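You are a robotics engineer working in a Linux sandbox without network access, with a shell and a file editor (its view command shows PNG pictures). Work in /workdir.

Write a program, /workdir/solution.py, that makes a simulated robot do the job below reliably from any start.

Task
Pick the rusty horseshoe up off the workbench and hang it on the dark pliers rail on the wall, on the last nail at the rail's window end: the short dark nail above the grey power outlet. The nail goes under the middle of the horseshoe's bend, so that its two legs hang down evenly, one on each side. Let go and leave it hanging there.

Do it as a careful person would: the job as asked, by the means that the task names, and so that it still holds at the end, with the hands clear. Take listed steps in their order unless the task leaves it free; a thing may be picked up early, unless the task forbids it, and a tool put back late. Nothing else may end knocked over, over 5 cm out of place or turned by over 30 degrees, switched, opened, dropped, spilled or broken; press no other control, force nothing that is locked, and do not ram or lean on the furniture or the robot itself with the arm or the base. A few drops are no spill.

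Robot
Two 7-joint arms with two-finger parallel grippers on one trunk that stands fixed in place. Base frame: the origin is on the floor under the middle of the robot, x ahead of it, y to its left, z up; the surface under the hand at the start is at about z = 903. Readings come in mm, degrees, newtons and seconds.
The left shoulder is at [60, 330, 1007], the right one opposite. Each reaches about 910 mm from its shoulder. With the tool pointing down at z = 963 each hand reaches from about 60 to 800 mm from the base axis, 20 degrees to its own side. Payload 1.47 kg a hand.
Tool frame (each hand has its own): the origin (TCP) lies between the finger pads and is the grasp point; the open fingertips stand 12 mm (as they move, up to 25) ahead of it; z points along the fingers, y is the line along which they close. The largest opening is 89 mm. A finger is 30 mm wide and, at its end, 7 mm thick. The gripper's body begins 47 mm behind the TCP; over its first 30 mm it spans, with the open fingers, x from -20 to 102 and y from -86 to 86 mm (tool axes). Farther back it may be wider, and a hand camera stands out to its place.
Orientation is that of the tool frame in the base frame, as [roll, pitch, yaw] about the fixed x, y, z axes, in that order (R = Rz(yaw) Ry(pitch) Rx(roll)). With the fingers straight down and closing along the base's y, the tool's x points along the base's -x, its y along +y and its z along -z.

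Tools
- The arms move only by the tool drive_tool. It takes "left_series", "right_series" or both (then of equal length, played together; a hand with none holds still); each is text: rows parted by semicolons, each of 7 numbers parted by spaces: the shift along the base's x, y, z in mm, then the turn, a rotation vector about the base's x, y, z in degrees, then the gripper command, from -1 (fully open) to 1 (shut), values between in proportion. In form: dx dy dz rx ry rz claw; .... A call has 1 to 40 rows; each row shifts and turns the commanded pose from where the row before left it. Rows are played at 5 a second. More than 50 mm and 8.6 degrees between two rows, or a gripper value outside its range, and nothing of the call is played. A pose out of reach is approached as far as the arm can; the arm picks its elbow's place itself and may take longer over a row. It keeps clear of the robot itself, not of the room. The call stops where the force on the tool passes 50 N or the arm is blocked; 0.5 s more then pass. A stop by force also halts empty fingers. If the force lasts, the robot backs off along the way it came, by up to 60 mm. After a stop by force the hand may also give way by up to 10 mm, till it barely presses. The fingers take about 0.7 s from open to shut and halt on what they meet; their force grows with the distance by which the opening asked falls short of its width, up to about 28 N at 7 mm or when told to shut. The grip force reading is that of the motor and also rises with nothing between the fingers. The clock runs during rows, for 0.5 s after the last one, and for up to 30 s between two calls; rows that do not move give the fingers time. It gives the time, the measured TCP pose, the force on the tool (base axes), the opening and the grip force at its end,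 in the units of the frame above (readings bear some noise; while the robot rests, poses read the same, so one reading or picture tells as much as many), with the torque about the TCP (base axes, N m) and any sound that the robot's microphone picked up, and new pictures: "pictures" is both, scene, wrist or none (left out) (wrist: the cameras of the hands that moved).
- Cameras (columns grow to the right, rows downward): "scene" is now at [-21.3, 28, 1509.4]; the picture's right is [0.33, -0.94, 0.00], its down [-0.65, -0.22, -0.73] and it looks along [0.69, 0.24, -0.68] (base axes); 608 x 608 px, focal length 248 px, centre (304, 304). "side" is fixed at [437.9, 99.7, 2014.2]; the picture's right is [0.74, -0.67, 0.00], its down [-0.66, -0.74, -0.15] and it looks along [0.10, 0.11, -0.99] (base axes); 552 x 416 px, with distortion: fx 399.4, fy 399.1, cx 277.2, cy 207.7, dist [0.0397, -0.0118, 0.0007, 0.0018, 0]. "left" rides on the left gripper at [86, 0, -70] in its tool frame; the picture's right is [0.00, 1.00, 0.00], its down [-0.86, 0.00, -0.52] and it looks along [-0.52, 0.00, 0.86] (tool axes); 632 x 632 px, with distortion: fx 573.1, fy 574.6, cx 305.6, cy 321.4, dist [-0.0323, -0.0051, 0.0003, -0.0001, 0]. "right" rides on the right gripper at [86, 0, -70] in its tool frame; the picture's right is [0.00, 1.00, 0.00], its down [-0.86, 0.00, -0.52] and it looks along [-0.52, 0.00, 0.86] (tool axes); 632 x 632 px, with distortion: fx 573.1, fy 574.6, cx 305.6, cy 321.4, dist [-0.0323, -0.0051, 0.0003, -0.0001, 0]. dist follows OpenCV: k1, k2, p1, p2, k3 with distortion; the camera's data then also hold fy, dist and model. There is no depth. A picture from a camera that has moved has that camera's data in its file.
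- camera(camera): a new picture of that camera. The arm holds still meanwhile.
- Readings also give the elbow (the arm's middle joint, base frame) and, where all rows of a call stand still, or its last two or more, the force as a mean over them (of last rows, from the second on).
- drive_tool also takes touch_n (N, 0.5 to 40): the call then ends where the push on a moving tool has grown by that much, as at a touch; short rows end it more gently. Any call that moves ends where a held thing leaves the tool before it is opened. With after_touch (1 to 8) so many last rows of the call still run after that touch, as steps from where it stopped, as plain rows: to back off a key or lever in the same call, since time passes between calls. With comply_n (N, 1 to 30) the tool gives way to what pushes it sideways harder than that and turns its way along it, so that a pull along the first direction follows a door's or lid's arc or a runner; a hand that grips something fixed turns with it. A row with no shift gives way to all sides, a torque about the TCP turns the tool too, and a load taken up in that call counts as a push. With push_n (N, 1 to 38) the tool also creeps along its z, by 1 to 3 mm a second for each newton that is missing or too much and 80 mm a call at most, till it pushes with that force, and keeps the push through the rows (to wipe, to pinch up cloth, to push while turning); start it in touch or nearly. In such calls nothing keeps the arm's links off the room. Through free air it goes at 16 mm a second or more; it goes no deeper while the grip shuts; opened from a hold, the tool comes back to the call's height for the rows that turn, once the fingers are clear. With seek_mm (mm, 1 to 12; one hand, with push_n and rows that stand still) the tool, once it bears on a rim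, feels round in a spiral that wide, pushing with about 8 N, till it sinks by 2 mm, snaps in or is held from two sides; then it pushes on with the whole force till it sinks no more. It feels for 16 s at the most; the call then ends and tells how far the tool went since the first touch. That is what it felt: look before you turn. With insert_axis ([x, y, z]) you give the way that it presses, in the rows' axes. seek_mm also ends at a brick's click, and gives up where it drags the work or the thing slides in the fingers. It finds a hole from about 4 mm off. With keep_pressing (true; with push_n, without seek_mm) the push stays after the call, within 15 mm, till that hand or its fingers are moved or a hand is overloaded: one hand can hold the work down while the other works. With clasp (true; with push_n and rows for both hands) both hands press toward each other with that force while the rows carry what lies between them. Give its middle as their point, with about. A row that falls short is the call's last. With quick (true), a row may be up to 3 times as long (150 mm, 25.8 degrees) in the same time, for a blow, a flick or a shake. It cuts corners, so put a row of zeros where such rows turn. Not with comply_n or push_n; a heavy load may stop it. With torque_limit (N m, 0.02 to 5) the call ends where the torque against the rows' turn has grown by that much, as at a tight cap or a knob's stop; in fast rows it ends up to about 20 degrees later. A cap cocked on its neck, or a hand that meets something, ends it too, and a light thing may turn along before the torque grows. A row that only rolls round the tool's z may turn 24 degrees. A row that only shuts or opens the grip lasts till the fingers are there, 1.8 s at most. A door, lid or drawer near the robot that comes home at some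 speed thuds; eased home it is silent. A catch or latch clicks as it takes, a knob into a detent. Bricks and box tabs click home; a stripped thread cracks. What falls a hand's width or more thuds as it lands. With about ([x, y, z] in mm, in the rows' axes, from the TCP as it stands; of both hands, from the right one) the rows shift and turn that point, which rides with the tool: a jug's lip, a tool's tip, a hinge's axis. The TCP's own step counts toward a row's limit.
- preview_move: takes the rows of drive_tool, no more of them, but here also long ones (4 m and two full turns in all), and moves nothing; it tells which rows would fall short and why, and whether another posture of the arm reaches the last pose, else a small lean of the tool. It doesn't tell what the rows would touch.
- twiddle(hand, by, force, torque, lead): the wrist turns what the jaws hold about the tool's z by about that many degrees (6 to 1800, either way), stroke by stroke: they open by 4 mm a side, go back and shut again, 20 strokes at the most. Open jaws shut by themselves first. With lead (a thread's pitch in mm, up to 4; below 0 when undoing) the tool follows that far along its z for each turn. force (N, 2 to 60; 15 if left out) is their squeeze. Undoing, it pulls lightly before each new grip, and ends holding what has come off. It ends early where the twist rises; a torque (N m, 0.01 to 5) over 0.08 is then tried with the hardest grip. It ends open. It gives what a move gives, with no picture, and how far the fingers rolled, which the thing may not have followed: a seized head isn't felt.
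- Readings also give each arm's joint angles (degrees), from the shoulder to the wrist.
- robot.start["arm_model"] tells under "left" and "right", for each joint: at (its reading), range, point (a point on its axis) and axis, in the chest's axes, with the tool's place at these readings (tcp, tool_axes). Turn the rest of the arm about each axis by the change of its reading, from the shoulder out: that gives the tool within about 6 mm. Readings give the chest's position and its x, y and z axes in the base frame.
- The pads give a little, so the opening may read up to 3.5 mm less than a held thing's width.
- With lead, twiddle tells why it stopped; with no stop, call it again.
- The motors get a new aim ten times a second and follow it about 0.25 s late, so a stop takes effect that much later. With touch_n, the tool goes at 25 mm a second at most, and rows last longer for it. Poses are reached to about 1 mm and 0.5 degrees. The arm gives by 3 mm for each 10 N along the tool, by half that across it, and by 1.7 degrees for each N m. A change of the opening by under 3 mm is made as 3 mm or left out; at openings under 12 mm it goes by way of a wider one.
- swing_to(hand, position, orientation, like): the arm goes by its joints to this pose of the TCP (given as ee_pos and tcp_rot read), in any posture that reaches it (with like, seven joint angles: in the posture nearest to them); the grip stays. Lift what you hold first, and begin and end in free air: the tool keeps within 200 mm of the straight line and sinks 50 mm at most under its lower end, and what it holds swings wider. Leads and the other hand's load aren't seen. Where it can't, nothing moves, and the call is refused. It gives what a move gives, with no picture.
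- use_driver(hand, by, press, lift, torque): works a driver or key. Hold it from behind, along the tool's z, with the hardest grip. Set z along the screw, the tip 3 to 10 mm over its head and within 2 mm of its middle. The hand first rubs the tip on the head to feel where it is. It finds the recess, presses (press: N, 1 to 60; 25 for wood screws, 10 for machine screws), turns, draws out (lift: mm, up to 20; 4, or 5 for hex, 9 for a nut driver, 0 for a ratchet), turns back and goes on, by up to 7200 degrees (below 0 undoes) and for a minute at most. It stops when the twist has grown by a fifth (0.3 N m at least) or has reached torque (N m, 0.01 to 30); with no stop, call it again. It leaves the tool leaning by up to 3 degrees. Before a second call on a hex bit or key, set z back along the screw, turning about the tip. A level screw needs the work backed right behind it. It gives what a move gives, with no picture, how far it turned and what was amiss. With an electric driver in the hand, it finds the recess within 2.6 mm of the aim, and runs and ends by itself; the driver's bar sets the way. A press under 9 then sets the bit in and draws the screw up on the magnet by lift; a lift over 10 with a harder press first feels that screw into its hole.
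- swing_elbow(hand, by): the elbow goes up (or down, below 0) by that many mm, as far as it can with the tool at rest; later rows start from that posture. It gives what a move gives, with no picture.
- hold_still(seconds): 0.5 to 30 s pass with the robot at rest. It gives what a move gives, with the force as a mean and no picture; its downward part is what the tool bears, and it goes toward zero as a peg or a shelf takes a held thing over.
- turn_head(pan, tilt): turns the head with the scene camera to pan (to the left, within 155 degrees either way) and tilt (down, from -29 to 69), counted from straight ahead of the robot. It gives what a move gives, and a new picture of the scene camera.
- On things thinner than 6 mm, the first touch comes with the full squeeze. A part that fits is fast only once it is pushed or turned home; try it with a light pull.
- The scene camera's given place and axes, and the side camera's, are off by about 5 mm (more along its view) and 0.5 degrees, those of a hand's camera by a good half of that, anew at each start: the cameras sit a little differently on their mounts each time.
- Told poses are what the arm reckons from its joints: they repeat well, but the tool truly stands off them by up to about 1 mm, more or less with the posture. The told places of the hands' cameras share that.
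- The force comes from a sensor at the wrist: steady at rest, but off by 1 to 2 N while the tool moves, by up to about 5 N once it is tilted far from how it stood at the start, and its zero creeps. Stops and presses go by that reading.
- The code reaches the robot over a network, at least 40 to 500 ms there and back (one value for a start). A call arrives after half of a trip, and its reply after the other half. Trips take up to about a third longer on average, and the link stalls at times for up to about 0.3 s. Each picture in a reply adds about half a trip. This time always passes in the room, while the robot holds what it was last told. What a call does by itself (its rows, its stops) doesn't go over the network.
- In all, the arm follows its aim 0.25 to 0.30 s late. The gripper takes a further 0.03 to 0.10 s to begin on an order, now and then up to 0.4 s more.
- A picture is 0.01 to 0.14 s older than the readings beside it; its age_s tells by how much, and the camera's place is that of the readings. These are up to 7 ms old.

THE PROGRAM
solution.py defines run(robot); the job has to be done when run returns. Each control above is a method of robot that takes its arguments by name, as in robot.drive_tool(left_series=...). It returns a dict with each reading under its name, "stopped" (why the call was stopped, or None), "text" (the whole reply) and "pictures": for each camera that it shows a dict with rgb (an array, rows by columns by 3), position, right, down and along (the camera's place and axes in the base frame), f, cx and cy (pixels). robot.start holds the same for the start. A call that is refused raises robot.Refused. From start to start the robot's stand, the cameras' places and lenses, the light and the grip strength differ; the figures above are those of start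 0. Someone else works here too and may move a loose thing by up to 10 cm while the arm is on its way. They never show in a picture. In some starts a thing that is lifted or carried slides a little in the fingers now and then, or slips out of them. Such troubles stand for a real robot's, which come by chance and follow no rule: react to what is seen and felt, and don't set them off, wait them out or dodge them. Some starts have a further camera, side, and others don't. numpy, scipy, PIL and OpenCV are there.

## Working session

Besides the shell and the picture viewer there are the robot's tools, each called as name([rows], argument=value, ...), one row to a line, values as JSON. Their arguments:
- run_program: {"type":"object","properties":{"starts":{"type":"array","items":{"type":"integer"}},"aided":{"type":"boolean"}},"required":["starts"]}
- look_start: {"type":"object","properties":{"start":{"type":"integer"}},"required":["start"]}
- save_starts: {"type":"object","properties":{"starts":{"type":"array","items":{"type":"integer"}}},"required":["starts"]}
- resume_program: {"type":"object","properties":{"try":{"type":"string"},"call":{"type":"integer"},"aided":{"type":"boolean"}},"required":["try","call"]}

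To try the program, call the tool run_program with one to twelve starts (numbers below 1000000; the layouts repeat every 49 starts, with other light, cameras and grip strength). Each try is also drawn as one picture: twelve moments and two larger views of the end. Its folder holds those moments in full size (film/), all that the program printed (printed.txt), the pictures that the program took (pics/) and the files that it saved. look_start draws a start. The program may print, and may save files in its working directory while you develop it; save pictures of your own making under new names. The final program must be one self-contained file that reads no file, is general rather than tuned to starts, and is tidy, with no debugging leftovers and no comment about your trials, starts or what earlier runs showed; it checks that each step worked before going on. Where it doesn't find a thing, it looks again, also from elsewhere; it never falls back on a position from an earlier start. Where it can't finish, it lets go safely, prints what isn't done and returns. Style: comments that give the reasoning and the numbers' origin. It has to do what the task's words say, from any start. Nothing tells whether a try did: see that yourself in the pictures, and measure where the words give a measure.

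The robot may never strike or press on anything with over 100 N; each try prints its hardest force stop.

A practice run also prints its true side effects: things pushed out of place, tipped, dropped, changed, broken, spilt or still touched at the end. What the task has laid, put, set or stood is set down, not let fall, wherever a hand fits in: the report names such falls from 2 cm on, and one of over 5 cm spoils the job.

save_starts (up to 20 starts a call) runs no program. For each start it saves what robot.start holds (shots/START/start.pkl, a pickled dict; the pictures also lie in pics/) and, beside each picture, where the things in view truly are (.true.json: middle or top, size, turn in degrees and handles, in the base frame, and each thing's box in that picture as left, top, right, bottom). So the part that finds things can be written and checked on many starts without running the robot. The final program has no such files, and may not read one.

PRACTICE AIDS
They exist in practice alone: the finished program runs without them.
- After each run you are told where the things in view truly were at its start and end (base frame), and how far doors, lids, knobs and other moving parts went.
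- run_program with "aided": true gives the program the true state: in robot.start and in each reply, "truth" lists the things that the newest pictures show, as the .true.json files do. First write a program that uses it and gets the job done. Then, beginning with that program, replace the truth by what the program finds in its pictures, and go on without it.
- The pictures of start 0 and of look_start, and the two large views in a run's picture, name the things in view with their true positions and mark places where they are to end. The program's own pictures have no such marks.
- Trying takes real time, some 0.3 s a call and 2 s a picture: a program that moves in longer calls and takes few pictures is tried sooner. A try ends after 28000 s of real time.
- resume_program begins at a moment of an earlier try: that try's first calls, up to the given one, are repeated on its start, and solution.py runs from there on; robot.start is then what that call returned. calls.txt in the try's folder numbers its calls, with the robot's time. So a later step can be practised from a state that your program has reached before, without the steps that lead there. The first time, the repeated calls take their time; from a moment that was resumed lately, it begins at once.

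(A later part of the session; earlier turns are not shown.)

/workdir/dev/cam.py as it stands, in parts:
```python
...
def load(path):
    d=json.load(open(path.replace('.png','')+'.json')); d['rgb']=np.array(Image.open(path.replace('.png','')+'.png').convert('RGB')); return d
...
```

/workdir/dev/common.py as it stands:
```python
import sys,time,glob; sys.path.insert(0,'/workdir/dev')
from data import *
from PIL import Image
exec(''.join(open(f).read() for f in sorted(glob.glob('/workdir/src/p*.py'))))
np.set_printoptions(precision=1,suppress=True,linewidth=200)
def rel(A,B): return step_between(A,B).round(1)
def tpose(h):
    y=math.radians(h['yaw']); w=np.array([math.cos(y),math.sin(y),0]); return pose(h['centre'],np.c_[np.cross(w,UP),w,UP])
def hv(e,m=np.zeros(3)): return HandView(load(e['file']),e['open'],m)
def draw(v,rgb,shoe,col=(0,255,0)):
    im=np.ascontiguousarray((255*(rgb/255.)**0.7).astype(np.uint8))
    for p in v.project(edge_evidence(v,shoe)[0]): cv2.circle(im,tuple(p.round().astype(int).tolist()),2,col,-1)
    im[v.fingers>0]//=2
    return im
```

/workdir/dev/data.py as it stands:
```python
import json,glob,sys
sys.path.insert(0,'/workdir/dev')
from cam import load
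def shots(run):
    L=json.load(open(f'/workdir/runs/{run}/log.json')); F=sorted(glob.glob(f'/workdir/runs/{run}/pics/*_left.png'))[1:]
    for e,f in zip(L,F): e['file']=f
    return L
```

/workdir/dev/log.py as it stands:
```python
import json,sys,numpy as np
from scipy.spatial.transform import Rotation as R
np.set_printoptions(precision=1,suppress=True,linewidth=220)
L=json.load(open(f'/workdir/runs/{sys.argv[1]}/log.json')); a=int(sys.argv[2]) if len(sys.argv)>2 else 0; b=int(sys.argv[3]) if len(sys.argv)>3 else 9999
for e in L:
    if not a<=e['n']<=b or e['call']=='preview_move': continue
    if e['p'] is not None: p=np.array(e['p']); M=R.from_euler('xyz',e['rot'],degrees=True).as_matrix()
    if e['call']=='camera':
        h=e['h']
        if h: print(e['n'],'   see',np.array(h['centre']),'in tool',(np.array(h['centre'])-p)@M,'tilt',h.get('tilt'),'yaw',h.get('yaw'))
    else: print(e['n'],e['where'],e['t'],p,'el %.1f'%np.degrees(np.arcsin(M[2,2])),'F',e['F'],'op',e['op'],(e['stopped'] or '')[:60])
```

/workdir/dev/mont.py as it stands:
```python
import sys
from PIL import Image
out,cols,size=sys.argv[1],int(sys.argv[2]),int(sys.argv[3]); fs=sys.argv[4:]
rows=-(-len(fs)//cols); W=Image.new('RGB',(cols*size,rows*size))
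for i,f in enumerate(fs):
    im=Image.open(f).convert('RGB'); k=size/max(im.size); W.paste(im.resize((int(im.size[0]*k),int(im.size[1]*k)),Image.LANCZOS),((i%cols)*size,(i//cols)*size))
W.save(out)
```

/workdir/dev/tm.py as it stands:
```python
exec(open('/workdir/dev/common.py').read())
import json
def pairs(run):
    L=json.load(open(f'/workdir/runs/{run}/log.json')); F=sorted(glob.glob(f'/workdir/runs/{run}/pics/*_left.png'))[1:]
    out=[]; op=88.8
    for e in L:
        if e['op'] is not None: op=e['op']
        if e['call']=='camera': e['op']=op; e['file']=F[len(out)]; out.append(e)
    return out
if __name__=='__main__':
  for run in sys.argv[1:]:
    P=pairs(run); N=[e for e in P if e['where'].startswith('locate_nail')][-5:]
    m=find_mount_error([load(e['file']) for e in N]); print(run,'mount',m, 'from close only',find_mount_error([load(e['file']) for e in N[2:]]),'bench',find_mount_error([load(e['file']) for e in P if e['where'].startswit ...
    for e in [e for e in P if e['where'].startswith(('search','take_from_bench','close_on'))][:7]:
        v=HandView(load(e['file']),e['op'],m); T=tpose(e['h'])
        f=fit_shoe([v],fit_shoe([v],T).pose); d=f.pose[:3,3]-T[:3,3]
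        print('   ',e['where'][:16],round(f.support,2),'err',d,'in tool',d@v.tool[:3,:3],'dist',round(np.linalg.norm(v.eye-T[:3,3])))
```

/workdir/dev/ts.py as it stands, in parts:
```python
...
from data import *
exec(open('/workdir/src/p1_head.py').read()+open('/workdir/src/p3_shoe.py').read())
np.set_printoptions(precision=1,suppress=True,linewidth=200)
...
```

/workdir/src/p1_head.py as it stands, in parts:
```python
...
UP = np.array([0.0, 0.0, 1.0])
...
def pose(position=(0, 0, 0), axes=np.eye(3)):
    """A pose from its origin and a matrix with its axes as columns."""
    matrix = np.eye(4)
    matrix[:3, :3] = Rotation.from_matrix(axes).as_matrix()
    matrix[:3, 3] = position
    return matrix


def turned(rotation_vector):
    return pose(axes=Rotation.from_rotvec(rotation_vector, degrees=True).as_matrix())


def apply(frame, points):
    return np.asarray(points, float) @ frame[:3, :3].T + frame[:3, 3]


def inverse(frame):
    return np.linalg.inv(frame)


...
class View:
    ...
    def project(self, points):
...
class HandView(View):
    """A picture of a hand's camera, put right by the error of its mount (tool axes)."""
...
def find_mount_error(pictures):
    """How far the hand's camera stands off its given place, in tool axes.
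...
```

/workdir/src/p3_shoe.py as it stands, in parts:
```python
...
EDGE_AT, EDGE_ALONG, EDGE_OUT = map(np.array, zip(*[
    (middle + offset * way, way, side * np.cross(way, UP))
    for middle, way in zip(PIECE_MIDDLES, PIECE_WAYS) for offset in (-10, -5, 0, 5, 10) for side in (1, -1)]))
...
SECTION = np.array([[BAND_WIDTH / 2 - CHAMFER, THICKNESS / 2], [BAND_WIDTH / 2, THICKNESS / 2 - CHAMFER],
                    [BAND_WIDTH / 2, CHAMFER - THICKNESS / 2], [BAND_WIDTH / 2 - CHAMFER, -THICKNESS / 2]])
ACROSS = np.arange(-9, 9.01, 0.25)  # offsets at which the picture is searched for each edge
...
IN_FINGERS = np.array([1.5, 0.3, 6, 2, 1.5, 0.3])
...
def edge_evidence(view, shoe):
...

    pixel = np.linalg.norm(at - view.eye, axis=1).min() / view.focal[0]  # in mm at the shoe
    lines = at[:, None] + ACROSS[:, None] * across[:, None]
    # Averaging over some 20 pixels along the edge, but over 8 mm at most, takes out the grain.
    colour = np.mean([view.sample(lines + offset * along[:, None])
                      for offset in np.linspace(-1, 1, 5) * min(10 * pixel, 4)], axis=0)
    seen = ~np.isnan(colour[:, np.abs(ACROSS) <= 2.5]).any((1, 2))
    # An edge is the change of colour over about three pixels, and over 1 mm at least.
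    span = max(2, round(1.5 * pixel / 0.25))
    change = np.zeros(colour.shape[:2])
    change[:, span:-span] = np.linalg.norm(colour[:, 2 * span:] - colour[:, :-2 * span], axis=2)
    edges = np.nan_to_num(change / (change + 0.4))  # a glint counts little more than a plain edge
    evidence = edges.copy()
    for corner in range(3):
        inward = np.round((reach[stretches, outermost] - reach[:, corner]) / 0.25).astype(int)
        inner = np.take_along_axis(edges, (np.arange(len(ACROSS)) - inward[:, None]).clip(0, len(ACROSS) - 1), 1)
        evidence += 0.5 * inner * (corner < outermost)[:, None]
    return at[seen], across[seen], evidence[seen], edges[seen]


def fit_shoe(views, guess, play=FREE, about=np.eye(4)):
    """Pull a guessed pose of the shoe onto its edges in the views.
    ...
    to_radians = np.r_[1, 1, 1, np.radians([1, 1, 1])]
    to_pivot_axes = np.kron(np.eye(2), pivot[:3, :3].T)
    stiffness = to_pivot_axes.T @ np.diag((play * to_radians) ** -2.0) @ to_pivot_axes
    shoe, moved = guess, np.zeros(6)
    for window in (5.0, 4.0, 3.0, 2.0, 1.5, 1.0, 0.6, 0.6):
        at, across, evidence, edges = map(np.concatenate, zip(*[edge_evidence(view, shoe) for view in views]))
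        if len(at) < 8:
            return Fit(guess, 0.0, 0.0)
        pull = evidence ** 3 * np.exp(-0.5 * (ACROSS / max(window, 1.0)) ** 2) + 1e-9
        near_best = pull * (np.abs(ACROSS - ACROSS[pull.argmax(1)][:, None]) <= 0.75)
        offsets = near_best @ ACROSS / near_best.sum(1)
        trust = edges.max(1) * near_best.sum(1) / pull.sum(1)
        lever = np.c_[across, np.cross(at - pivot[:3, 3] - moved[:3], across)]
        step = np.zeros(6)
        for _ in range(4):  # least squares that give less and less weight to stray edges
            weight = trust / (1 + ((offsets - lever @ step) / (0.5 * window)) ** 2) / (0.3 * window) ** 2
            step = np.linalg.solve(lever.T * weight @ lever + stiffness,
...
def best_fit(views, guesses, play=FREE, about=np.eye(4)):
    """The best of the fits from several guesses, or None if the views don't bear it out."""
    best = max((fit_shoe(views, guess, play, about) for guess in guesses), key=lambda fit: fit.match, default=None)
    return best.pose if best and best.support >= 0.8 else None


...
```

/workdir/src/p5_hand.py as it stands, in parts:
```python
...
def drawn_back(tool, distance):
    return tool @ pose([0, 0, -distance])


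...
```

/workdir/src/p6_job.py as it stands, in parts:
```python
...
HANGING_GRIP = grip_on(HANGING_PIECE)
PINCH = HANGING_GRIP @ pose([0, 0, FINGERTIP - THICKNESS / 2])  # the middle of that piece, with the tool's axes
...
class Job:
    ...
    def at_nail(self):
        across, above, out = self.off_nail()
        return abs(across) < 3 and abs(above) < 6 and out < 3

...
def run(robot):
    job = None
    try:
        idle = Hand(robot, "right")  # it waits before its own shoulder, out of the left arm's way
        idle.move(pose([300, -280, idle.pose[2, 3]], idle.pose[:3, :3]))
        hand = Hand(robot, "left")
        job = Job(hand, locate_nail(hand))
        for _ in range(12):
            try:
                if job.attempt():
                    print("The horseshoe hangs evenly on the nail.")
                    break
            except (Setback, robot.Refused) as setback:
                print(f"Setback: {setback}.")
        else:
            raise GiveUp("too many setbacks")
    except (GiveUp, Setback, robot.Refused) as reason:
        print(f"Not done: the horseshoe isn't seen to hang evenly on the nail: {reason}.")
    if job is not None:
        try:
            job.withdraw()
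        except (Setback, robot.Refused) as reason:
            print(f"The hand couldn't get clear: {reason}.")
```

```bash
cd /workdir; python3 dev/log.py 026_start7 1 20;  python3 dev/log.py 026_start7 56 66; python3 dev/mont.py dev/m.png 3 500 $(ls runs/026_start7/pics/*_left.png | awk -F'[/_]' '$5+0>=117' | head -3)
```

```text
1 hang 174.7 [ 800.3  196.9 1184.6] el 6.7 F [-0.1, 0.5, -1.9] op 12.5 
2 withdraw 176.1 [ 800.4  196.9 1184.6] el 6.7 F [-0.1, 0.8, -1.6] op 12.5 
3 lay_down<withdraw 178.7 [ 551.6  241.9 1184.7] el 6.7 F [0.1, 0.4, -1.8] op 12.5 
5 lay_down<withdraw 183.5 [ 434.1  136.4 1053.3] el -51.7 F [0.0, 0.2, -2.4] op 12.0 
6 lay_down<withdraw 185.1 [ 433.4  137.3 1040.8] el -51.7 F [-0.4, 0.2, -1.8] op 12.0 
7 lay_down<withdraw 193.3 [434.1 137.  939.3] el -51.7 F [-0.4, 0.1, -2.2] op 12.0 
8    see [401.  71. 955.] in tool [  1.2  48.2 -58.1] tilt 10 yaw -33.0
9 let_go<lay_down 195.3 [434.1 137.2 939. ] el -51.7 F [-0.6, -0.1, -0.6] op 34.0 
10    see [404.  75. 929.] in tool [  2.1  60.4 -35. ] tilt 19 yaw -33.0
11 let_go<let_go 197.2 [434.1 137.2 939. ] el -51.7 F [0.0, 0.2, -0.8] op 34.0 
12 let_go<let_go 203.9 [ 441.5  150.6 1020.5] el -89.6 F [0.3, 0.3, 0.4] op 34.0 
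13    see [422. 106. 907.] in tool [  3.1  49.4 113.2] tilt 0 yaw -33.0
14 withdraw 206.2 [ 441.3  150.6 1050.4] el -89.6 F [-0.1, 0.3, 0.1] op 34.0 
15 withdraw 208.0 [ 441.5  151.1 1164.5] el -89.6 F [-0.2, 0.2, 0.4] op 34.0 
16 withdraw 209.8 [ 441.5  151.1 1164.6] el -89.6 F [-0.1, 0.1, 0.6] op 88.3 
17 travel<search_bench 212.1 [ 377.8   88.6 1170.8] el -59.0 F [0.2, -0.3, 0.4] op 88.3 
18    see [422. 106. 907.] in tool [-114.7  -38.9  239.1] tilt 0 yaw -33.0
19 search_bench 215.4 [ 470.7  138.7 1170.1] el -59.0 F [0.0, -0.1, 0.9] op 88.3 
20    see [422. 106. 907.] in tool [-156.3   53.   213.1] tilt 0 yaw -33.0
56 stand_up 272.9 [ 454.2  162.9 1137.3] el 7.0 F [-0.1, 0.3, -1.9] op 20.0 
57    see [ 452.  102. 1139.] in tool [ 9.1 56.2 21.8] tilt 97 yaw -140.0
58 carry_to_nail 276.9 [ 831.6  205.8 1170.2] el 7.1 F [-0.3, 0.4, -1.2] op 20.0 
59    see [ 846.  149. 1182.] in tool [ 7.3 56.8 17.1] tilt 98 yaw -179.0
60 hang 281.7 [ 868.3  205.2 1173.1] el 3.2 F [-0.1, 0.6, -1.7] op 20.0 
61 hang 284.0 [ 868.7  207.7 1161.7] el 3.2 F [-0.3, 2.1, -0.8] op 20.0 stopped in row 7 (left hand): the force on the tool changed 
62    see [ 885.  152. 1173.] in tool [ 7.8 55.9 17.6] tilt 94 yaw -177.0
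63 let_go<hang 286.4 [ 868.3  205.1 1161.9] el 3.2 F [-0.5, 0.5, 1.3] op 34.4 
64 let_go<hang 289.5 [ 793.3  205.9 1151.9] el 3.2 F [-0.4, 0.2, 1.0] op 34.4 
65 withdraw 291.4 [ 762.9  205.5 1149.6] el 3.2 F [0.0, 0.2, 1.4] op 34.4 
66 withdraw 293.9 [ 551.8  242.2 1162.8] el 3.2 F [-0.1, 0.5, 1.3] op 34.4 
```

View /workdir/dev/m.png

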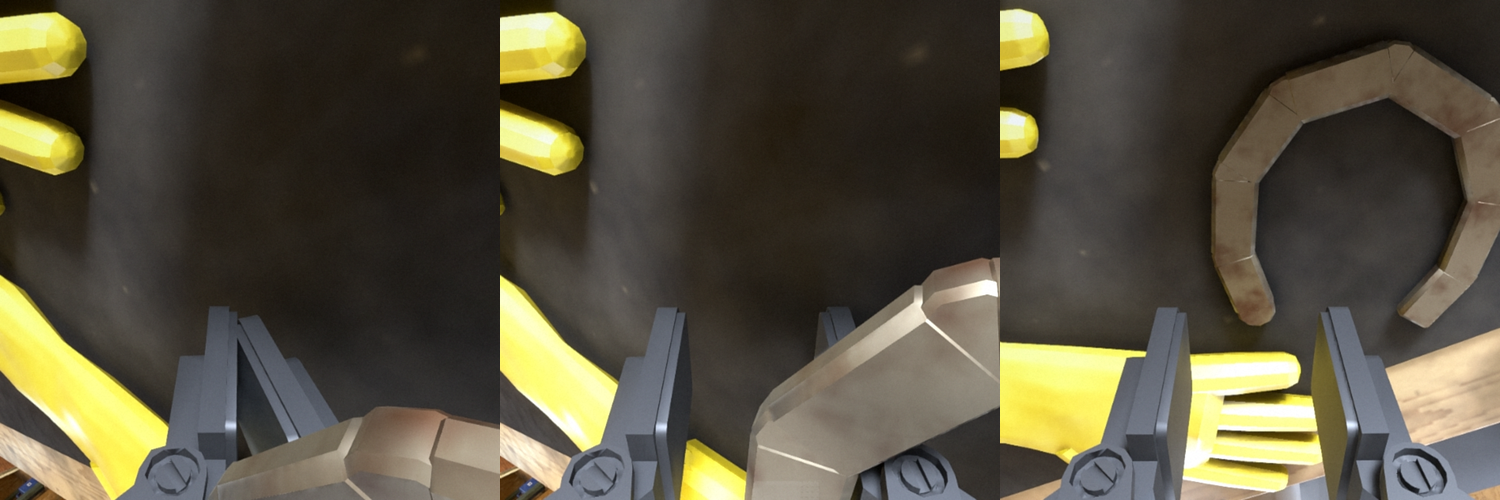

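```bash
cd /workdir; sed -i 's/return abs(across) < 3 and abs(above) < 6 and out < 3/return abs(across) < 4 and abs(above) < 6 and out < 3/; s/for _ in range(12):/for _ in range(25):/' src/p6_job.py; cat src/p*.py dev/trace.py > solution.py
```

```text
(no output)
```

run_program(starts=[3,5,13,14,15,16], aided=true)

```text
start 3: the program ran to its end; ended at 323 s after 192 calls; force stops 0; side effects: none; picture: runs/027_start3/film.png
truly, at the start (base frame, mm): horseshoe middle [365.0, 198.0, 907.0], turned -90.0 degrees; pincers nail top [884.0, 250.0, 1215.0], turned -90.0 degrees; jar lid middle [558.0, -91.0, 999.0], turned -90.0 degrees; rivet box middle [344.0, 33.0, 922.0], turned -94.0 degrees; jar middle [558.0, -91.0, 953.0], turned -90.0 degrees; flashlight button middle [534.0, 105.0, 953.0], slid to -0.0 (shut 0.0, open 3.0); jar lid middle [638.0, -16.0, 974.0], turned -90.0 degrees; flashlight middle [526.0, 72.0, 927.0], turned -104.0 degrees; rubber glove middle [382.0, 400.0, 915.0]; jar middle [638.0, -16.0, 940.0], turned -90.0 degrees
truly, at the end (base frame, mm): horseshoe middle [882.0, 250.0, 1171.0], turned -26.0 degrees; pincers nail top [884.0, 250.0, 1215.0], turned -90.0 degrees; flashlight button middle [534.0, 105.0, 953.0], slid to -0.0 (shut 0.0, open 3.0); flashlight middle [526.0, 72.0, 927.0], turned -104.0 degrees; jar lid middle [638.0, -16.0, 974.0], turned -90.0 degrees; rubber glove middle [602.0, 429.0, 916.0]; work lamp middle [912.0, 165.0, 1209.0], turned -90.0 degrees; rubber glove middle [382.0, 400.0, 915.0]; combination pliers middle [890.0, 407.0, 1175.0], turned 77.0 degrees; jar middle [638.0, -16.0, 940.0], turned -90.0 degrees; jar lid middle [558.0, -91.0, 999.0], turned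 -90.0 degrees; purple pliers jaw middle [890.0, 427.0, 1170.0], turned to 0.0 degrees (shut 0.0, open 28.0); wooden dowel middle [688.0, 446.0, 909.0], turned -94.0 degrees; rivet box middle [344.0, 33.0, 922.0], turned -94.0 degrees; soccer ball middle [825.0, 461.0, 1001.0], turned -70.0 degrees; started nail middle [556.0, -350.0, 969.0], slid to 0.0 (shut 0.0, open 22.0)
truly, parts that move: flashlight button slides from 0 (shut) to 3 (open) mm: -0 at the start, -0 to -0 on the way, -0 at the end; purple pliers jaw turns from 0 (shut) to 28 (open) degrees: 0 at the start, 0 to 0 on the way, 0 at the end; third grey pliers jaw turns from 0 (shut) to 28 (open) degrees: 0 at the start, 0 to 0 on the way, 0 at the end; second red pliers jaw turns from 0 (shut) to 28 (open) degrees: 0.2 at the start, 0.2 to 0.2 on the way, 0.2 at the end; started nail slides from 0 (shut) to 22 (open) mm: 0 at the start, 0 to 0 on the way, 0 at the end
   [16] nail [ 871.8  248.2 1215.7] q [ 18.  -5.  -9. 138.  14. -44. -42.]
   [24] shoe at [366.3 199.3 908.2] yaw -90 tilt 1 grip hang
   [35] hold ok op 20.1 d -1.3 t 1  err [ 5.2 -1.6 -3.6]
Setback: stopped in row 15 (left hand): the held thing left the tool; the commanded pose is now the measured one.
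   [57] shoe at [815.8 121.7 908.2] yaw -46 tilt 1 grip 17
   [87] shoe at [424.8 201.6 907.5] yaw -29 tilt 1 grip hang
   [98] hold ok op 20.1 d 2.7 t 3  err [ 4.5  1.3 -2.2]
   [99] hold BAD op 13.6 d 72.5 t 0  err 
Setback: the shoe wasn't felt and seen to rest on the nail.
   [119] shoe at [424.4 225.1 908.2] yaw -2 tilt 1 grip hang
Setback: stopped in row 4 (left hand): the held thing left the tool; the commanded pose is now the measured one.
   [141] shoe at [423.3 225.  906.9] yaw -2 tilt 1 grip hang
Setback: stopped in row 7 (left hand): the held thing left the tool; the commanded pose is now the measured one.
   [163] shoe at [429.8 241.3 907.6] yaw -16 tilt 1 grip hang
   [174] hold ok op 20.1 d 0.7 t 1  err [ 2.8  1.5 -1.6]
   [176] hold ok op 20.1 d 3.9 t 2  err [ 2.9  1.4 -0.7]
   [179] hold ok op 20.1 d 2.1 t 1 [-0.3 -0.6 -2.2] err [1.1 0.9 0.2]
   [189] hangs [ 1.1  1.1 -8.3] 1.4
The horseshoe hangs evenly on the nail.

start 5: the program ran to its end; ended at 95 s after 54 calls; force stops 0; side effects: none; picture: runs/027_start5/film.png
truly, at the start (base frame, mm): horseshoe middle [365.0, 148.0, 907.0], turned -90.0 degrees; pincers nail top [884.0, 200.0, 1215.0], turned -90.0 degrees; rivet box middle [344.0, -17.0, 922.0], turned -94.0 degrees; jar lid middle [558.0, -141.0, 999.0], turned -90.0 degrees; rubber glove middle [382.0, 350.0, 915.0]; flashlight button middle [534.0, 55.0, 953.0], slid to -0.0 (shut 0.0, open 3.0); jar middle [558.0, -141.0, 953.0], turned -90.0 degrees; flashlight middle [526.0, 22.0, 927.0], turned -104.0 degrees; jar lid middle [638.0, -66.0, 974.0], turned -90.0 degrees
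truly, at the end (base frame, mm): horseshoe middle [883.0, 200.0, 1171.0], turned 93.0 degrees; pincers nail top [884.0, 200.0, 1215.0], turned -90.0 degrees; flashlight middle [526.0, 22.0, 927.0], turned -104.0 degrees; rubber glove middle [602.0, 379.0, 916.0]; rubber glove middle [382.0, 350.0, 915.0]; jar lid middle [638.0, -66.0, 974.0], turned -90.0 degrees; combination pliers middle [890.0, 357.0, 1175.0], turned 77.0 degrees; work lamp middle [912.0, 115.0, 1209.0], turned -90.0 degrees; wooden dowel middle [688.0, 396.0, 909.0], turned -94.0 degrees; purple pliers jaw middle [890.0, 377.0, 1170.0], turned to 0.0 degrees (shut 0.0, open 28.0); jar middle [638.0, -66.0, 940.0], turned -90.0 degrees; jar lid middle [558.0, -141.0, 999.0], turned -90.0 degrees; soccer ball middle [825.0, 411.0, 1001.0], turned -70.0 degrees; rivet box middle [344.0, -17.0, 922.0], turned -94.0 degrees; slip-joint pliers middle [890.0, 442.0, 1173.0], turned 77.0 degrees; started nail middle [556.0, -400.0, 969.0], slid to 0.0 (shut 0.0, open 22.0)
truly, parts that move: flashlight button slides from 0 (shut) to 3 (open) mm: -0 at the start, -0 to -0 on the way, -0 at the end; purple pliers jaw turns from 0 (shut) to 28 (open) degrees: 0 at the start, 0 to 0 on the way, 0 at the end; third grey pliers jaw turns from 0 (shut) to 28 (open) degrees: 0 at the start, 0 to 0 on the way, 0 at the end; second red pliers jaw turns from 0 (shut) to 28 (open) degrees: 0.2 at the start, 0.2 to 0.2 on the way, 0.2 at the end; started nail slides from 0 (shut) to 22 (open) mm: 0 at the start, 0 to 0 on the way, 0 at the end
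   [15] nail [ 873.   200.9 1213.7] q [ 42.   1. -23. 131.  27. -46. -49.]
   [23] shoe at [365.3 146.8 908.7] yaw -90 tilt 1 grip hang
   [34] hold ok op 19.9 d 0.8 t 2  err [ 1.1 -1.  -0.4]
   [36] hold ok op 19.9 d 4.7 t 3  err [ 2.6 -1.3 -1.2]
   [39] hold ok op 19.9 d 3.1 t 3 [-2.   2.  -3.3] err [ 0.9 -0.9  1.7]
   [51] hangs [  0.7   0.4 -10.4] -0.2
The horseshoe hangs evenly on the nail.

start 13: the program ran to its end; ended at 103 s after 53 calls; force stops 0; side effects: none; picture: runs/027_start13/film.png
truly, at the start (base frame, mm): horseshoe middle [365.0, 98.0, 907.0], turned -90.0 degrees; pincers nail top [884.0, 150.0, 1215.0], turned -90.0 degrees; rivet box middle [344.0, -67.0, 922.0], turned -94.0 degrees; jar lid middle [558.0, -191.0, 999.0], turned -90.0 degrees; flashlight button middle [534.0, 5.0, 953.0], slid to -0.0 (shut 0.0, open 3.0); flashlight middle [526.0, -28.0, 927.0], turned -104.0 degrees; rubber glove middle [382.0, 300.0, 915.0]; jar middle [558.0, -191.0, 953.0], turned -90.0 degrees
truly, at the end (base frame, mm): horseshoe middle [879.0, 149.0, 1171.0], turned 38.0 degrees; pincers nail top [884.0, 150.0, 1215.0], turned -90.0 degrees; flashlight button middle [534.0, 5.0, 953.0], slid to -0.0 (shut 0.0, open 3.0); flashlight middle [526.0, -28.0, 927.0], turned -104.0 degrees; rubber glove middle [602.0, 329.0, 916.0]; rubber glove middle [382.0, 300.0, 915.0]; combination pliers middle [890.0, 307.0, 1175.0], turned 77.0 degrees; wooden dowel middle [688.0, 346.0, 909.0], turned -94.0 degrees; jar lid middle [638.0, -116.0, 974.0], turned -90.0 degrees; purple pliers jaw middle [890.0, 327.0, 1170.0], turned to 0.0 degrees (shut 0.0, open 28.0); work lamp middle [912.0, 65.0, 1209.0], turned -90.0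 degrees; jar lid middle [558.0, -191.0, 999.0], turned -90.0 degrees; soccer ball middle [825.0, 361.0, 1001.0], turned -70.0 degrees; jar middle [638.0, -116.0, 940.0], turned -90.0 degrees; slip-joint pliers middle [890.0, 392.0, 1173.0], turned 77.0 degrees; rivet box middle [344.0, -67.0, 922.0], turned -94.0 degrees
truly, parts that move: flashlight button slides from 0 (shut) to 3 (open) mm: -0 at the start, -0 to -0 on the way, -0 at the end; purple pliers jaw turns from 0 (shut) to 28 (open) degrees: 0 at the start, 0 to 0 on the way, 0 at the end; third grey pliers jaw turns from 0 (shut) to 28 (open) degrees: 0 at the start, 0 to 0 on the way, 0 at the end; second red pliers jaw turns from 0 (shut) to 28 (open) degrees: 0.2 at the start, 0.2 to 0.2 on the way, 0.2 at the end
   [15] nail [ 872.4  150.2 1214.7] q [ 44.   3. -16. 128.  38. -48. -57.]
   [23] shoe at [365.4  97.2 909.2] yaw -90 tilt 1 grip hang
   [34] hold ok op 20.1 d 5.9 t 3  err [ 2.5 -0.8 -1.5]
   [36] hold ok op 20.1 d 8.9 t 3  err [ 1.7 -1.1  0.9]
   [39] hold ok op 20.1 d 7.6 t 1 [ 0.   0.1 -0.6] err [ 0.8 -0.   0.9]
   [50] hangs [-0.3  0.1 -7.6] -1.0
The horseshoe hangs evenly on the nail.

start 14: the program ran to its end; ended at 89 s after 52 calls; force stops 0; side effects: none; picture: runs/027_start14/film.png
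truly, at the start (base frame, mm): horseshoe middle [365.0, 148.0, 907.0], turned -90.0 degrees; pincers nail top [884.0, 200.0, 1215.0], turned -90.0 degrees; jar lid middle [558.0, -141.0, 999.0], turned -90.0 degrees; rivet box middle [344.0, -17.0, 922.0], turned -94.0 degrees; flashlight button middle [534.0, 55.0, 953.0], slid to -0.0 (shut 0.0, open 3.0); flashlight middle [526.0, 22.0, 927.0], turned -104.0 degrees; jar middle [558.0, -141.0, 953.0], turned -90.0 degrees; jar lid middle [638.0, -66.0, 974.0], turned -90.0 degrees; rubber glove middle [382.0, 350.0, 915.0]; jar middle [638.0, -66.0, 940.0], turned -90.0 degrees
truly, at the end (base frame, mm): horseshoe middle [885.0, 200.0, 1171.0], turned -143.0 degrees; pincers nail top [884.0, 200.0, 1215.0], turned -90.0 degrees; flashlight button middle [534.0, 55.0, 953.0], slid to -0.0 (shut 0.0, open 3.0); flashlight middle [526.0, 22.0, 927.0], turned -104.0 degrees; rubber glove middle [602.0, 379.0, 916.0]; rubber glove middle [382.0, 350.0, 915.0]; jar lid middle [638.0, -66.0, 974.0], turned -90.0 degrees; combination pliers middle [890.0, 357.0, 1175.0], turned 77.0 degrees; work lamp middle [912.0, 115.0, 1209.0], turned -90.0 degrees; wooden dowel middle [688.0, 396.0, 909.0], turned -94.0 degrees; purple pliers jaw middle [890.0, 377.0, 1170.0], turned to 0.0 degrees (shut 0.0, open 28.0); jar middle [638.0, -66.0, 940.0], turned -90.0 degrees; jar lid middle [558.0, -141.0, 999.0], turned -90.0 degrees; soccer ball middle [825.0, 411.0, 1001.0], turned -70.0 degrees; rivet box middle [344.0, -17.0, 922.0], turned -94.0 degrees; slip-joint pliers middle [890.0, 442.0, 1173.0], turned 77.0 degrees
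truly, parts that move: flashlight button slides from 0 (shut) to 3 (open) mm: -0 at the start, -0 to -0 on the way, -0 at the end; purple pliers jaw turns from 0 (shut) to 28 (open) degrees: 0 at the start, 0 to 0 on the way, 0 at the end; third grey pliers jaw turns from 0 (shut) to 28 (open) degrees: 0 at the start, 0 to 0 on the way, 0 at the end; second red pliers jaw turns from 0 (shut) to 28 (open) degrees: 0.2 at the start, 0.2 to 0.2 on the way, 0.2 at the end
   [15] nail [ 873.6  198.9 1213.6] q [ 26.  -1.  -7. 133.  27. -46. -50.]
   [23] shoe at [366.3 145.3 907.4] yaw -91 tilt 1 grip hang
   [34] hold ok op 20.1 d 6.2 t 1  err [ 3.2 -0.8 -7.1]
   [36] hold ok op 20.1 d 2.2 t 3  err [ 1.9 -0.1 -0.1]
   [39] hold ok op 20.1 d 0.3 t 4 [-0.8  0.7 -3.2] err [ 0.5 -0.5  1.6]
   [49] hangs [  1.2   0.9 -11. ] 1.0
The horseshoe hangs evenly on the nail.

start 15: the program ran to its end; ended at 85 s after 53 calls; force stops 0; side effects: none; picture: runs/027_start15/film.png
truly, at the start (base frame, mm): horseshoe middle [365.0, 198.0, 907.0], turned -90.0 degrees; pincers nail top [884.0, 250.0, 1215.0], turned -90.0 degrees; rivet box middle [344.0, 33.0, 922.0], turned -94.0 degrees; jar lid middle [558.0, -91.0, 999.0], turned -90.0 degrees; flashlight button middle [534.0, 105.0, 953.0], slid to -0.0 (shut 0.0, open 3.0); rubber glove middle [382.0, 400.0, 915.0]; flashlight middle [526.0, 72.0, 927.0], turned -104.0 degrees; jar middle [558.0, -91.0, 953.0], turned -90.0 degrees; jar lid middle [638.0, -16.0, 974.0], turned -90.0 degrees
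truly, at the end (base frame, mm): horseshoe middle [882.0, 250.0, 1171.0], turned -138.0 degrees; pincers nail top [884.0, 250.0, 1215.0], turned -90.0 degrees; flashlight button middle [534.0, 105.0, 953.0], slid to -0.0 (shut 0.0, open 3.0); flashlight middle [526.0, 72.0, 927.0], turned -104.0 degrees; jar lid middle [638.0, -16.0, 974.0], turned -90.0 degrees; rubber glove middle [602.0, 429.0, 916.0]; work lamp middle [912.0, 165.0, 1209.0], turned -90.0 degrees; rubber glove middle [382.0, 400.0, 915.0]; combination pliers middle [890.0, 407.0, 1175.0], turned 77.0 degrees; jar middle [638.0, -16.0, 940.0], turned -90.0 degrees; jar lid middle [558.0, -91.0, 999.0], turned -90.0 degrees; purple pliers jaw middle [890.0, 427.0, 1170.0], turned to 0.0 degrees (shut 0.0, open 28.0); wooden dowel middle [688.0, 446.0, 909.0], turned -94.0 degrees; rivet box middle [344.0, 33.0, 922.0], turned -94.0 degrees; soccer ball middle [825.0, 461.0, 1001.0], turned -70.0 degrees; started nail middle [556.0, -350.0, 969.0], slid to 0.0 (shut 0.0, open 22.0)
truly, parts that move: flashlight button slides from 0 (shut) to 3 (open) mm: -0 at the start, -0 to -0 on the way, -0 at the end; purple pliers jaw turns from 0 (shut) to 28 (open) degrees: 0 at the start, 0 to 0 on the way, 0 at the end; third grey pliers jaw turns from 0 (shut) to 28 (open) degrees: 0 at the start, 0 to 0 on the way, 0 at the end; second red pliers jaw turns from 0 (shut) to 28 (open) degrees: 0.2 at the start, 0.2 to 0.2 on the way, 0.2 at the end; started nail slides from 0 (shut) to 22 (open) mm: 0 at the start, 0 to 0 on the way, 0 at the end
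   [16] nail [ 873.2  249.7 1214.1] q [ 17.  -4.  -7. 137.  14. -44. -41.]
   [24] shoe at [365.9 196.9 909.5] yaw -90 tilt 2 grip hang
   [35] hold ok op 20.1 d 0.6 t 2  err [ 1.5 -0.7  0.1]
   [37] hold ok op 20.1 d 1.2 t 3  err [ 1.5 -0.4  0.5]
   [40] hold ok op 20.1 d -0.1 t 3 [-0.3  0.5 -1.5] err [0.6 0.1 2.3]
   [50] hangs [ 0.8  0.7 -8.3] 0.5
The horseshoe hangs evenly on the nail.

start 16: the program ran to its end; ended at 90 s after 53 calls; force stops 0; side effects: none; picture: runs/027_start16/film.png
truly, at the start (base frame, mm): horseshoe middle [365.0, 98.0, 907.0], turned -90.0 degrees; pincers nail top [884.0, 150.0, 1215.0], turned -90.0 degrees; rivet box middle [344.0, -67.0, 922.0], turned -94.0 degrees; rubber glove middle [382.0, 300.0, 915.0]; jar lid middle [558.0, -191.0, 999.0], turned -90.0 degrees; flashlight button middle [534.0, 5.0, 953.0], slid to -0.0 (shut 0.0, open 3.0); flashlight middle [526.0, -28.0, 927.0], turned -104.0 degrees; jar middle [558.0, -191.0, 953.0], turned -90.0 degrees
truly, at the end (base frame, mm): horseshoe middle [881.0, 150.0, 1171.0], turned 160.0 degrees; pincers nail top [884.0, 150.0, 1215.0], turned -90.0 degrees; flashlight button middle [534.0, 5.0, 953.0], slid to -0.0 (shut 0.0, open 3.0); flashlight middle [526.0, -28.0, 927.0], turned -104.0 degrees; rubber glove middle [602.0, 329.0, 916.0]; rubber glove middle [382.0, 300.0, 915.0]; combination pliers middle [890.0, 307.0, 1175.0], turned 77.0 degrees; wooden dowel middle [688.0, 346.0, 909.0], turned -94.0 degrees; jar lid middle [638.0, -116.0, 974.0], turned -90.0 degrees; purple pliers jaw middle [890.0, 327.0, 1170.0], turned to 0.0 degrees (shut 0.0, open 28.0); work lamp middle [912.0, 65.0, 1209.0], turned -90.0 degrees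; jar lid middle [558.0, -191.0, 999.0], turned -90.0 degrees; soccer ball middle [825.0, 361.0, 1001.0], turned -70.0 degrees; jar middle [638.0, -116.0, 940.0], turned -90.0 degrees; slip-joint pliers middle [890.0, 392.0, 1173.0], turned 77.0 degrees; rivet box middle [344.0, -67.0, 922.0], turned -94.0 degrees
truly, parts that move: flashlight button slides from 0 (shut) to 3 (open) mm: -0 at the start, -0 to -0 on the way, -0 at the end; started nail slides from 0 (shut) to 22 (open) mm: 0 at the start, 0 to 0 on the way, 0 at the end; purple pliers jaw turns from 0 (shut) to 28 (open) degrees: 0 at the start, 0 to 0 on the way, 0 at the end; third grey pliers jaw turns from 0 (shut) to 28 (open) degrees: 0 at the start, 0 to 0 on the way, 0 at the end
   [15] nail [ 872.1  149.6 1216.2] q [ 59.   3. -32. 128.  38. -47. -57.]
   [23] shoe at [366.1  98.6 908.4] yaw -90 tilt 0 grip hang
   [34] hold ok op 19.9 d -0.6 t 3  err [ 3.3 -0.8 -1.1]
   [36] hold ok op 19.9 d 3.0 t 1  err [ 3.1  1.3 -1. ]
   [39] hold ok op 19.9 d 1.6 t 1 [ 0.3 -0.3 -0.9] err [1.9 1.2 0.8]
   [50] hangs [ 0.5  0.9 -7.6] 0.3
The horseshoe hangs evenly on the nail.
```

```bash
cd /workdir; cat > dev/tc5.py <<'E'
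__name__='x'
exec(open('/workdir/dev/tm.py').read())
ims=[]
for a in sys.argv[1:]:
    run,ns=a.split(':'); P=pairs(run); N=[e for e in P if e['where'].startswith('locate_nail')][-5:]
    m=find_mount_error([load(e['file']) for e in N])
    for e in P:
        if str(e['n']) in ns.split(','):
            v=HandView(load(e['file']),e['op'],m); T=apply(inverse(v.tool),e['h']['centre']); print(a,m,T,e['h']['tilt'],math.degrees(math.asin(v.tool[2,2])))
            S=best_fit([v],[drawn_back(v.tool,d)@inverse(HANGING_GRIP) for d in range(-4,33,4)],IN_FINGERS,PINCH)
            print('   fit',(inverse(v.tool)@S)[:3,3],Rotation.from_matrix((inverse(v.tool)@S@HANGING_GRIP)[:3,:3]).as_rotvec(degrees=True))
            rgb=load(e['file'])['rgb']; im=cv2.resize((255*(rgb/255.)**0.7).astype(np.uint8)[60:630,230:632],None,fx=1.3,fy=1.3,interpolation=cv2.INTER_CUBIC)
            for at,out in zip(EDGE_AT,EDGE_OUT):
                for k,(o,u) in enumerate(SECTION[:3]):
                    q=(v.project(apply(S,at+o*out+u*UP))-[230,60]+.5)*1.3-.5
                    cv2.circle(im,tuple(q.round().astype(int).tolist()),1,[(0,255,0),(255,0,0),(0,128,255),(255,255,0)][k],-1)
            ims.append(im)
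Image.fromarray(np.hstack(ims)).save('/workdir/dev/m.png')
E
python3 dev/tc5.py 027_start3:35,98 027_start14:34
```

```text
027_start3:35,98 [-1.3 -1.9  5.7] [ 4.6 55.7 26. ] 95 6.467897603217225
   fit [ 9.4 54.7 23. ] [-0.4 -1.7  0.1]
027_start3:35,98 [-1.3 -1.9  5.7] [ 5.  53.7 22.8] 84 6.489576887215698
   fit [ 9.1 55.  21. ] [1.9 1.  0.1]
027_start14:34 [ 1.1 -1.2  1.4] [ 6.3 54.6 21.1] 96 6.818298364972247
   fit [ 8.6 54.9 20.4] [-0.2  0.6  0.1]
```

View /workdir/dev/m.png

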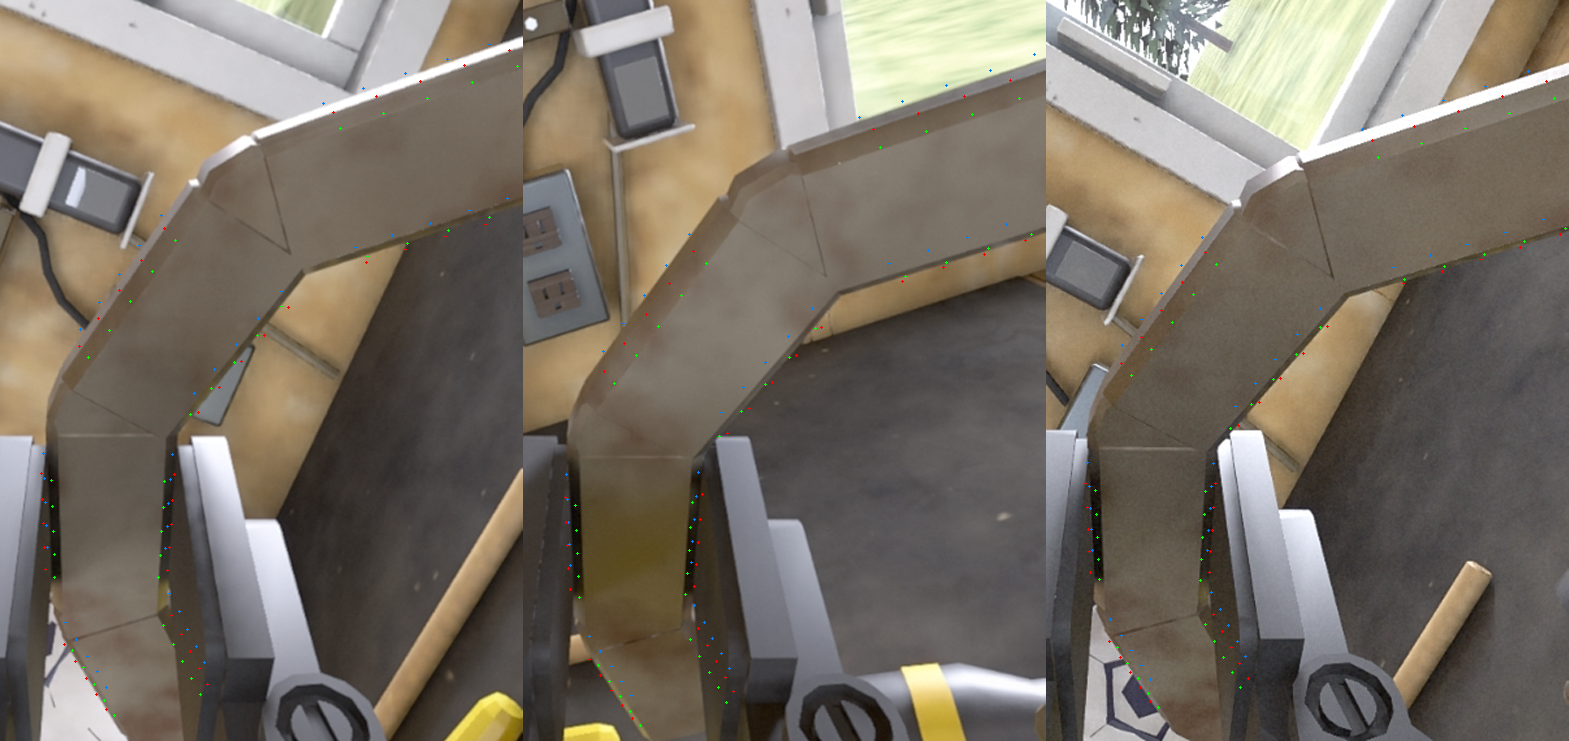

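```bash
cd /workdir; cat > dev/mk.py <<'E'
__name__='x'
exec(open('/workdir/dev/tm.py').read())
import pickle,os
D=pickle.load(open('/workdir/dev/holds.pkl','rb')) if os.path.exists('/workdir/dev/holds.pkl') else []
for run in sys.argv[1:]:
    if any(d['run']==run for d in D): continue
    P=pairs(run); N=[e for e in P if e['where'].startswith('locate_nail')][-5:]
    m=find_mount_error([load(e['file']) for e in N])
    for e in P:
        if e['where'].startswith(('ch<','check','measure_hold')) and e['h']:
            v=HandView(load(e['file']),e['op'],m); T=apply(inverse(v.tool),e['h']['centre'])
            D.append(dict(run=run,n=e['n'],file=e['file'],op=e['op'],m=m,T=T,low=v.tool[2,3]<1150))
pickle.dump(D,open('/workdir/dev/holds.pkl','wb')); print(len(D))
E
python3 dev/mk.py 018_start5 019_start0 019_start2 019_start4 019_start7 019_start8 021_start7 020_start2 $(ls runs | grep 027)
cat > dev/bh.py <<'E'
__name__='x'
exec(open('/workdir/dev/common.py').read())
import pickle,inspect
from multiprocessing import Pool
D=pickle.load(open('/workdir/dev/holds.pkl','rb'))
SRC=open('/workdir/src/p3_shoe.py').read()
V=[HandView(load(d['file']),d['op'],d['m']) for d in D]
def bench(subs,play,x0=7.8,roll=0,verbose=False):
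    s=SRC
    for a,b in subs:
        assert a in s,a; s=s.replace(a,b)
    exec(s,globals())
    E=[];S=[]
    for d,v in zip(D,V):
        G=[v.tool@pose([x0-8.3,0,-k])@inverse(HANGING_GRIP)@PINCH@turned([0,0,roll])@inverse(PINCH) for k in range(-4,33,4)]
        f=max((fit_shoe([v],g,np.array(play),PINCH) for g in G),key=lambda f:f.match); H=inverse(v.tool)@f.pose
        E.append(H[:3,3]-d['T']); S.append(f.support)
        if verbose and (abs(E[-1][2])>2 or f.support<0.9): print('  ',d['run'],d['n'],d['T'],'err',E[-1],'rot',Rotation.from_matrix((H@HANGING_GRIP)[:3,:3]).as_rotvec(degrees=True),round(f.support,2))
    E=np.array(E); print('mean',E.mean(0),'sd',E.std(0),'maxz %.1f'%abs(E[:,2]).max(),'n>2:',(abs(E[:,2])>2).sum(),'min support %.2f'%min(S),flush=True)
MUL=("evidence += 0.5 * inner *","evidence += edges * inner *")
FINE=("span = max(2, round(1.5 * pixel / 0.25))","span = max(1, round(1.5 * pixel / 0.25))")
NARROW=("(ACROSS / max(window, 1.0))","(ACROSS / max(window, 0.6))")
E
cat > /tmp/b1.py <<'E'
exec(open('/workdir/dev/bh.py').read())
P=[1.5,0.3,6,2,1.5,0.3]
for name,subs in [('base',[]),('mul',[MUL]),('fine',[FINE]),('mul fine',[MUL,FINE])]:
    for play in (P,[1.5,0.3,6,2,1.5,1.0]):
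        print(name,play,end=' '); bench(subs,play)
E
nproc; time python3 /tmp/b1.py
```

```text
56
2
base [1.5, 0.3, 6, 2, 1.5, 0.3] mean [ 1.4 -0.2 -0.5] sd [1.2 0.8 1. ] maxz 3.2 n>2: 4 min support 0.96
base [1.5, 0.3, 6, 2, 1.5, 1.0] mean [ 1.3 -0.1 -0.2] sd [1.1 0.8 0.9] maxz 2.2 n>2: 2 min support 0.96
mul [1.5, 0.3, 6, 2, 1.5, 0.3] mean [ 1.3 -0.2 -1.8] sd [1.2 0.8 8.3] maxz 45.9 n>2: 6 min support 0.91
mul [1.5, 0.3, 6, 2, 1.5, 1.0] mean [ 1.2 -0.1 -0.9] sd [1.1 0.8 5.9] maxz 44.1 n>2: 2 min support 0.96
fine [1.5, 0.3, 6, 2, 1.5, 0.3] mean [ 1.3 -0.2 -0.2] sd [1.2 0.8 1.3] maxz 4.4 n>2: 5 min support 0.90
fine [1.5, 0.3, 6, 2, 1.5, 1.0] mean [ 1.1 -0.1  0.2] sd [1.1 0.8 1.2] maxz 4.9 n>2: 2 min support 0.90
mul fine [1.5, 0.3, 6, 2, 1.5, 0.3] mean [ 1.2 -0.2  0.2] sd [1.2 0.8 1.4] maxz 4.9 n>2: 6 min support 0.90
mul fine [1.5, 0.3, 6, 2, 1.5, 1.0] mean [ 1.  -0.1  0.6] sd [1.1 0.8 1.2] maxz 4.5 n>2: 3 min support 0.90
real	3m23.613s
user	3m21.694s
sys	0m0.217s
```

```bash
cd /workdir; cat > /tmp/b2.py <<'E'
exec(open('/workdir/dev/bh.py').read())
import matplotlib; matplotlib.use('Agg'); import matplotlib.pyplot as plt
idx=[i for i,d in enumerate(D) if d['low']][-12:]+[i for i,d in enumerate(D) if not d['low']][-12:]
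fig,ax=plt.subplots(4,6,figsize=(18,10)); dz=np.arange(-7,7.1,1)
for name,subs in [('base',[]),('mul',[MUL]),('mul fine',[MUL,FINE])]:
    s=SRC
    for a,b in subs: s=s.replace(a,b)
    exec(s,globals())
    for a,i in zip(ax.flat,idx):
        d,v=D[i],V[i]
        M=[fit_shoe([v],v.tool@pose([d['T'][0]+1-8.3-0.45*k,0,d['T'][2]+k-21.5])@inverse(HANGING_GRIP),np.array([3,.4,.02,.3,.5,1.5]),PINCH).match for k in dz]
        a.plot(dz,np.array(M)/max(M),label=name); a.set_title(f"{d['run']} {d['n']}",fontsize=8); a.grid(True)
ax[0,0].legend(); plt.tight_layout(); plt.savefig('/workdir/dev/m.png',dpi=80)
E
python3 /tmp/b2.py 2>&1 | tail -3
```

```text
    import matplotlib; matplotlib.use('Agg'); import matplotlib.pyplot as plt
    ^^^^^^^^^^^^^^^^^
ModuleNotFoundError: No module named 'matplotlib'
```

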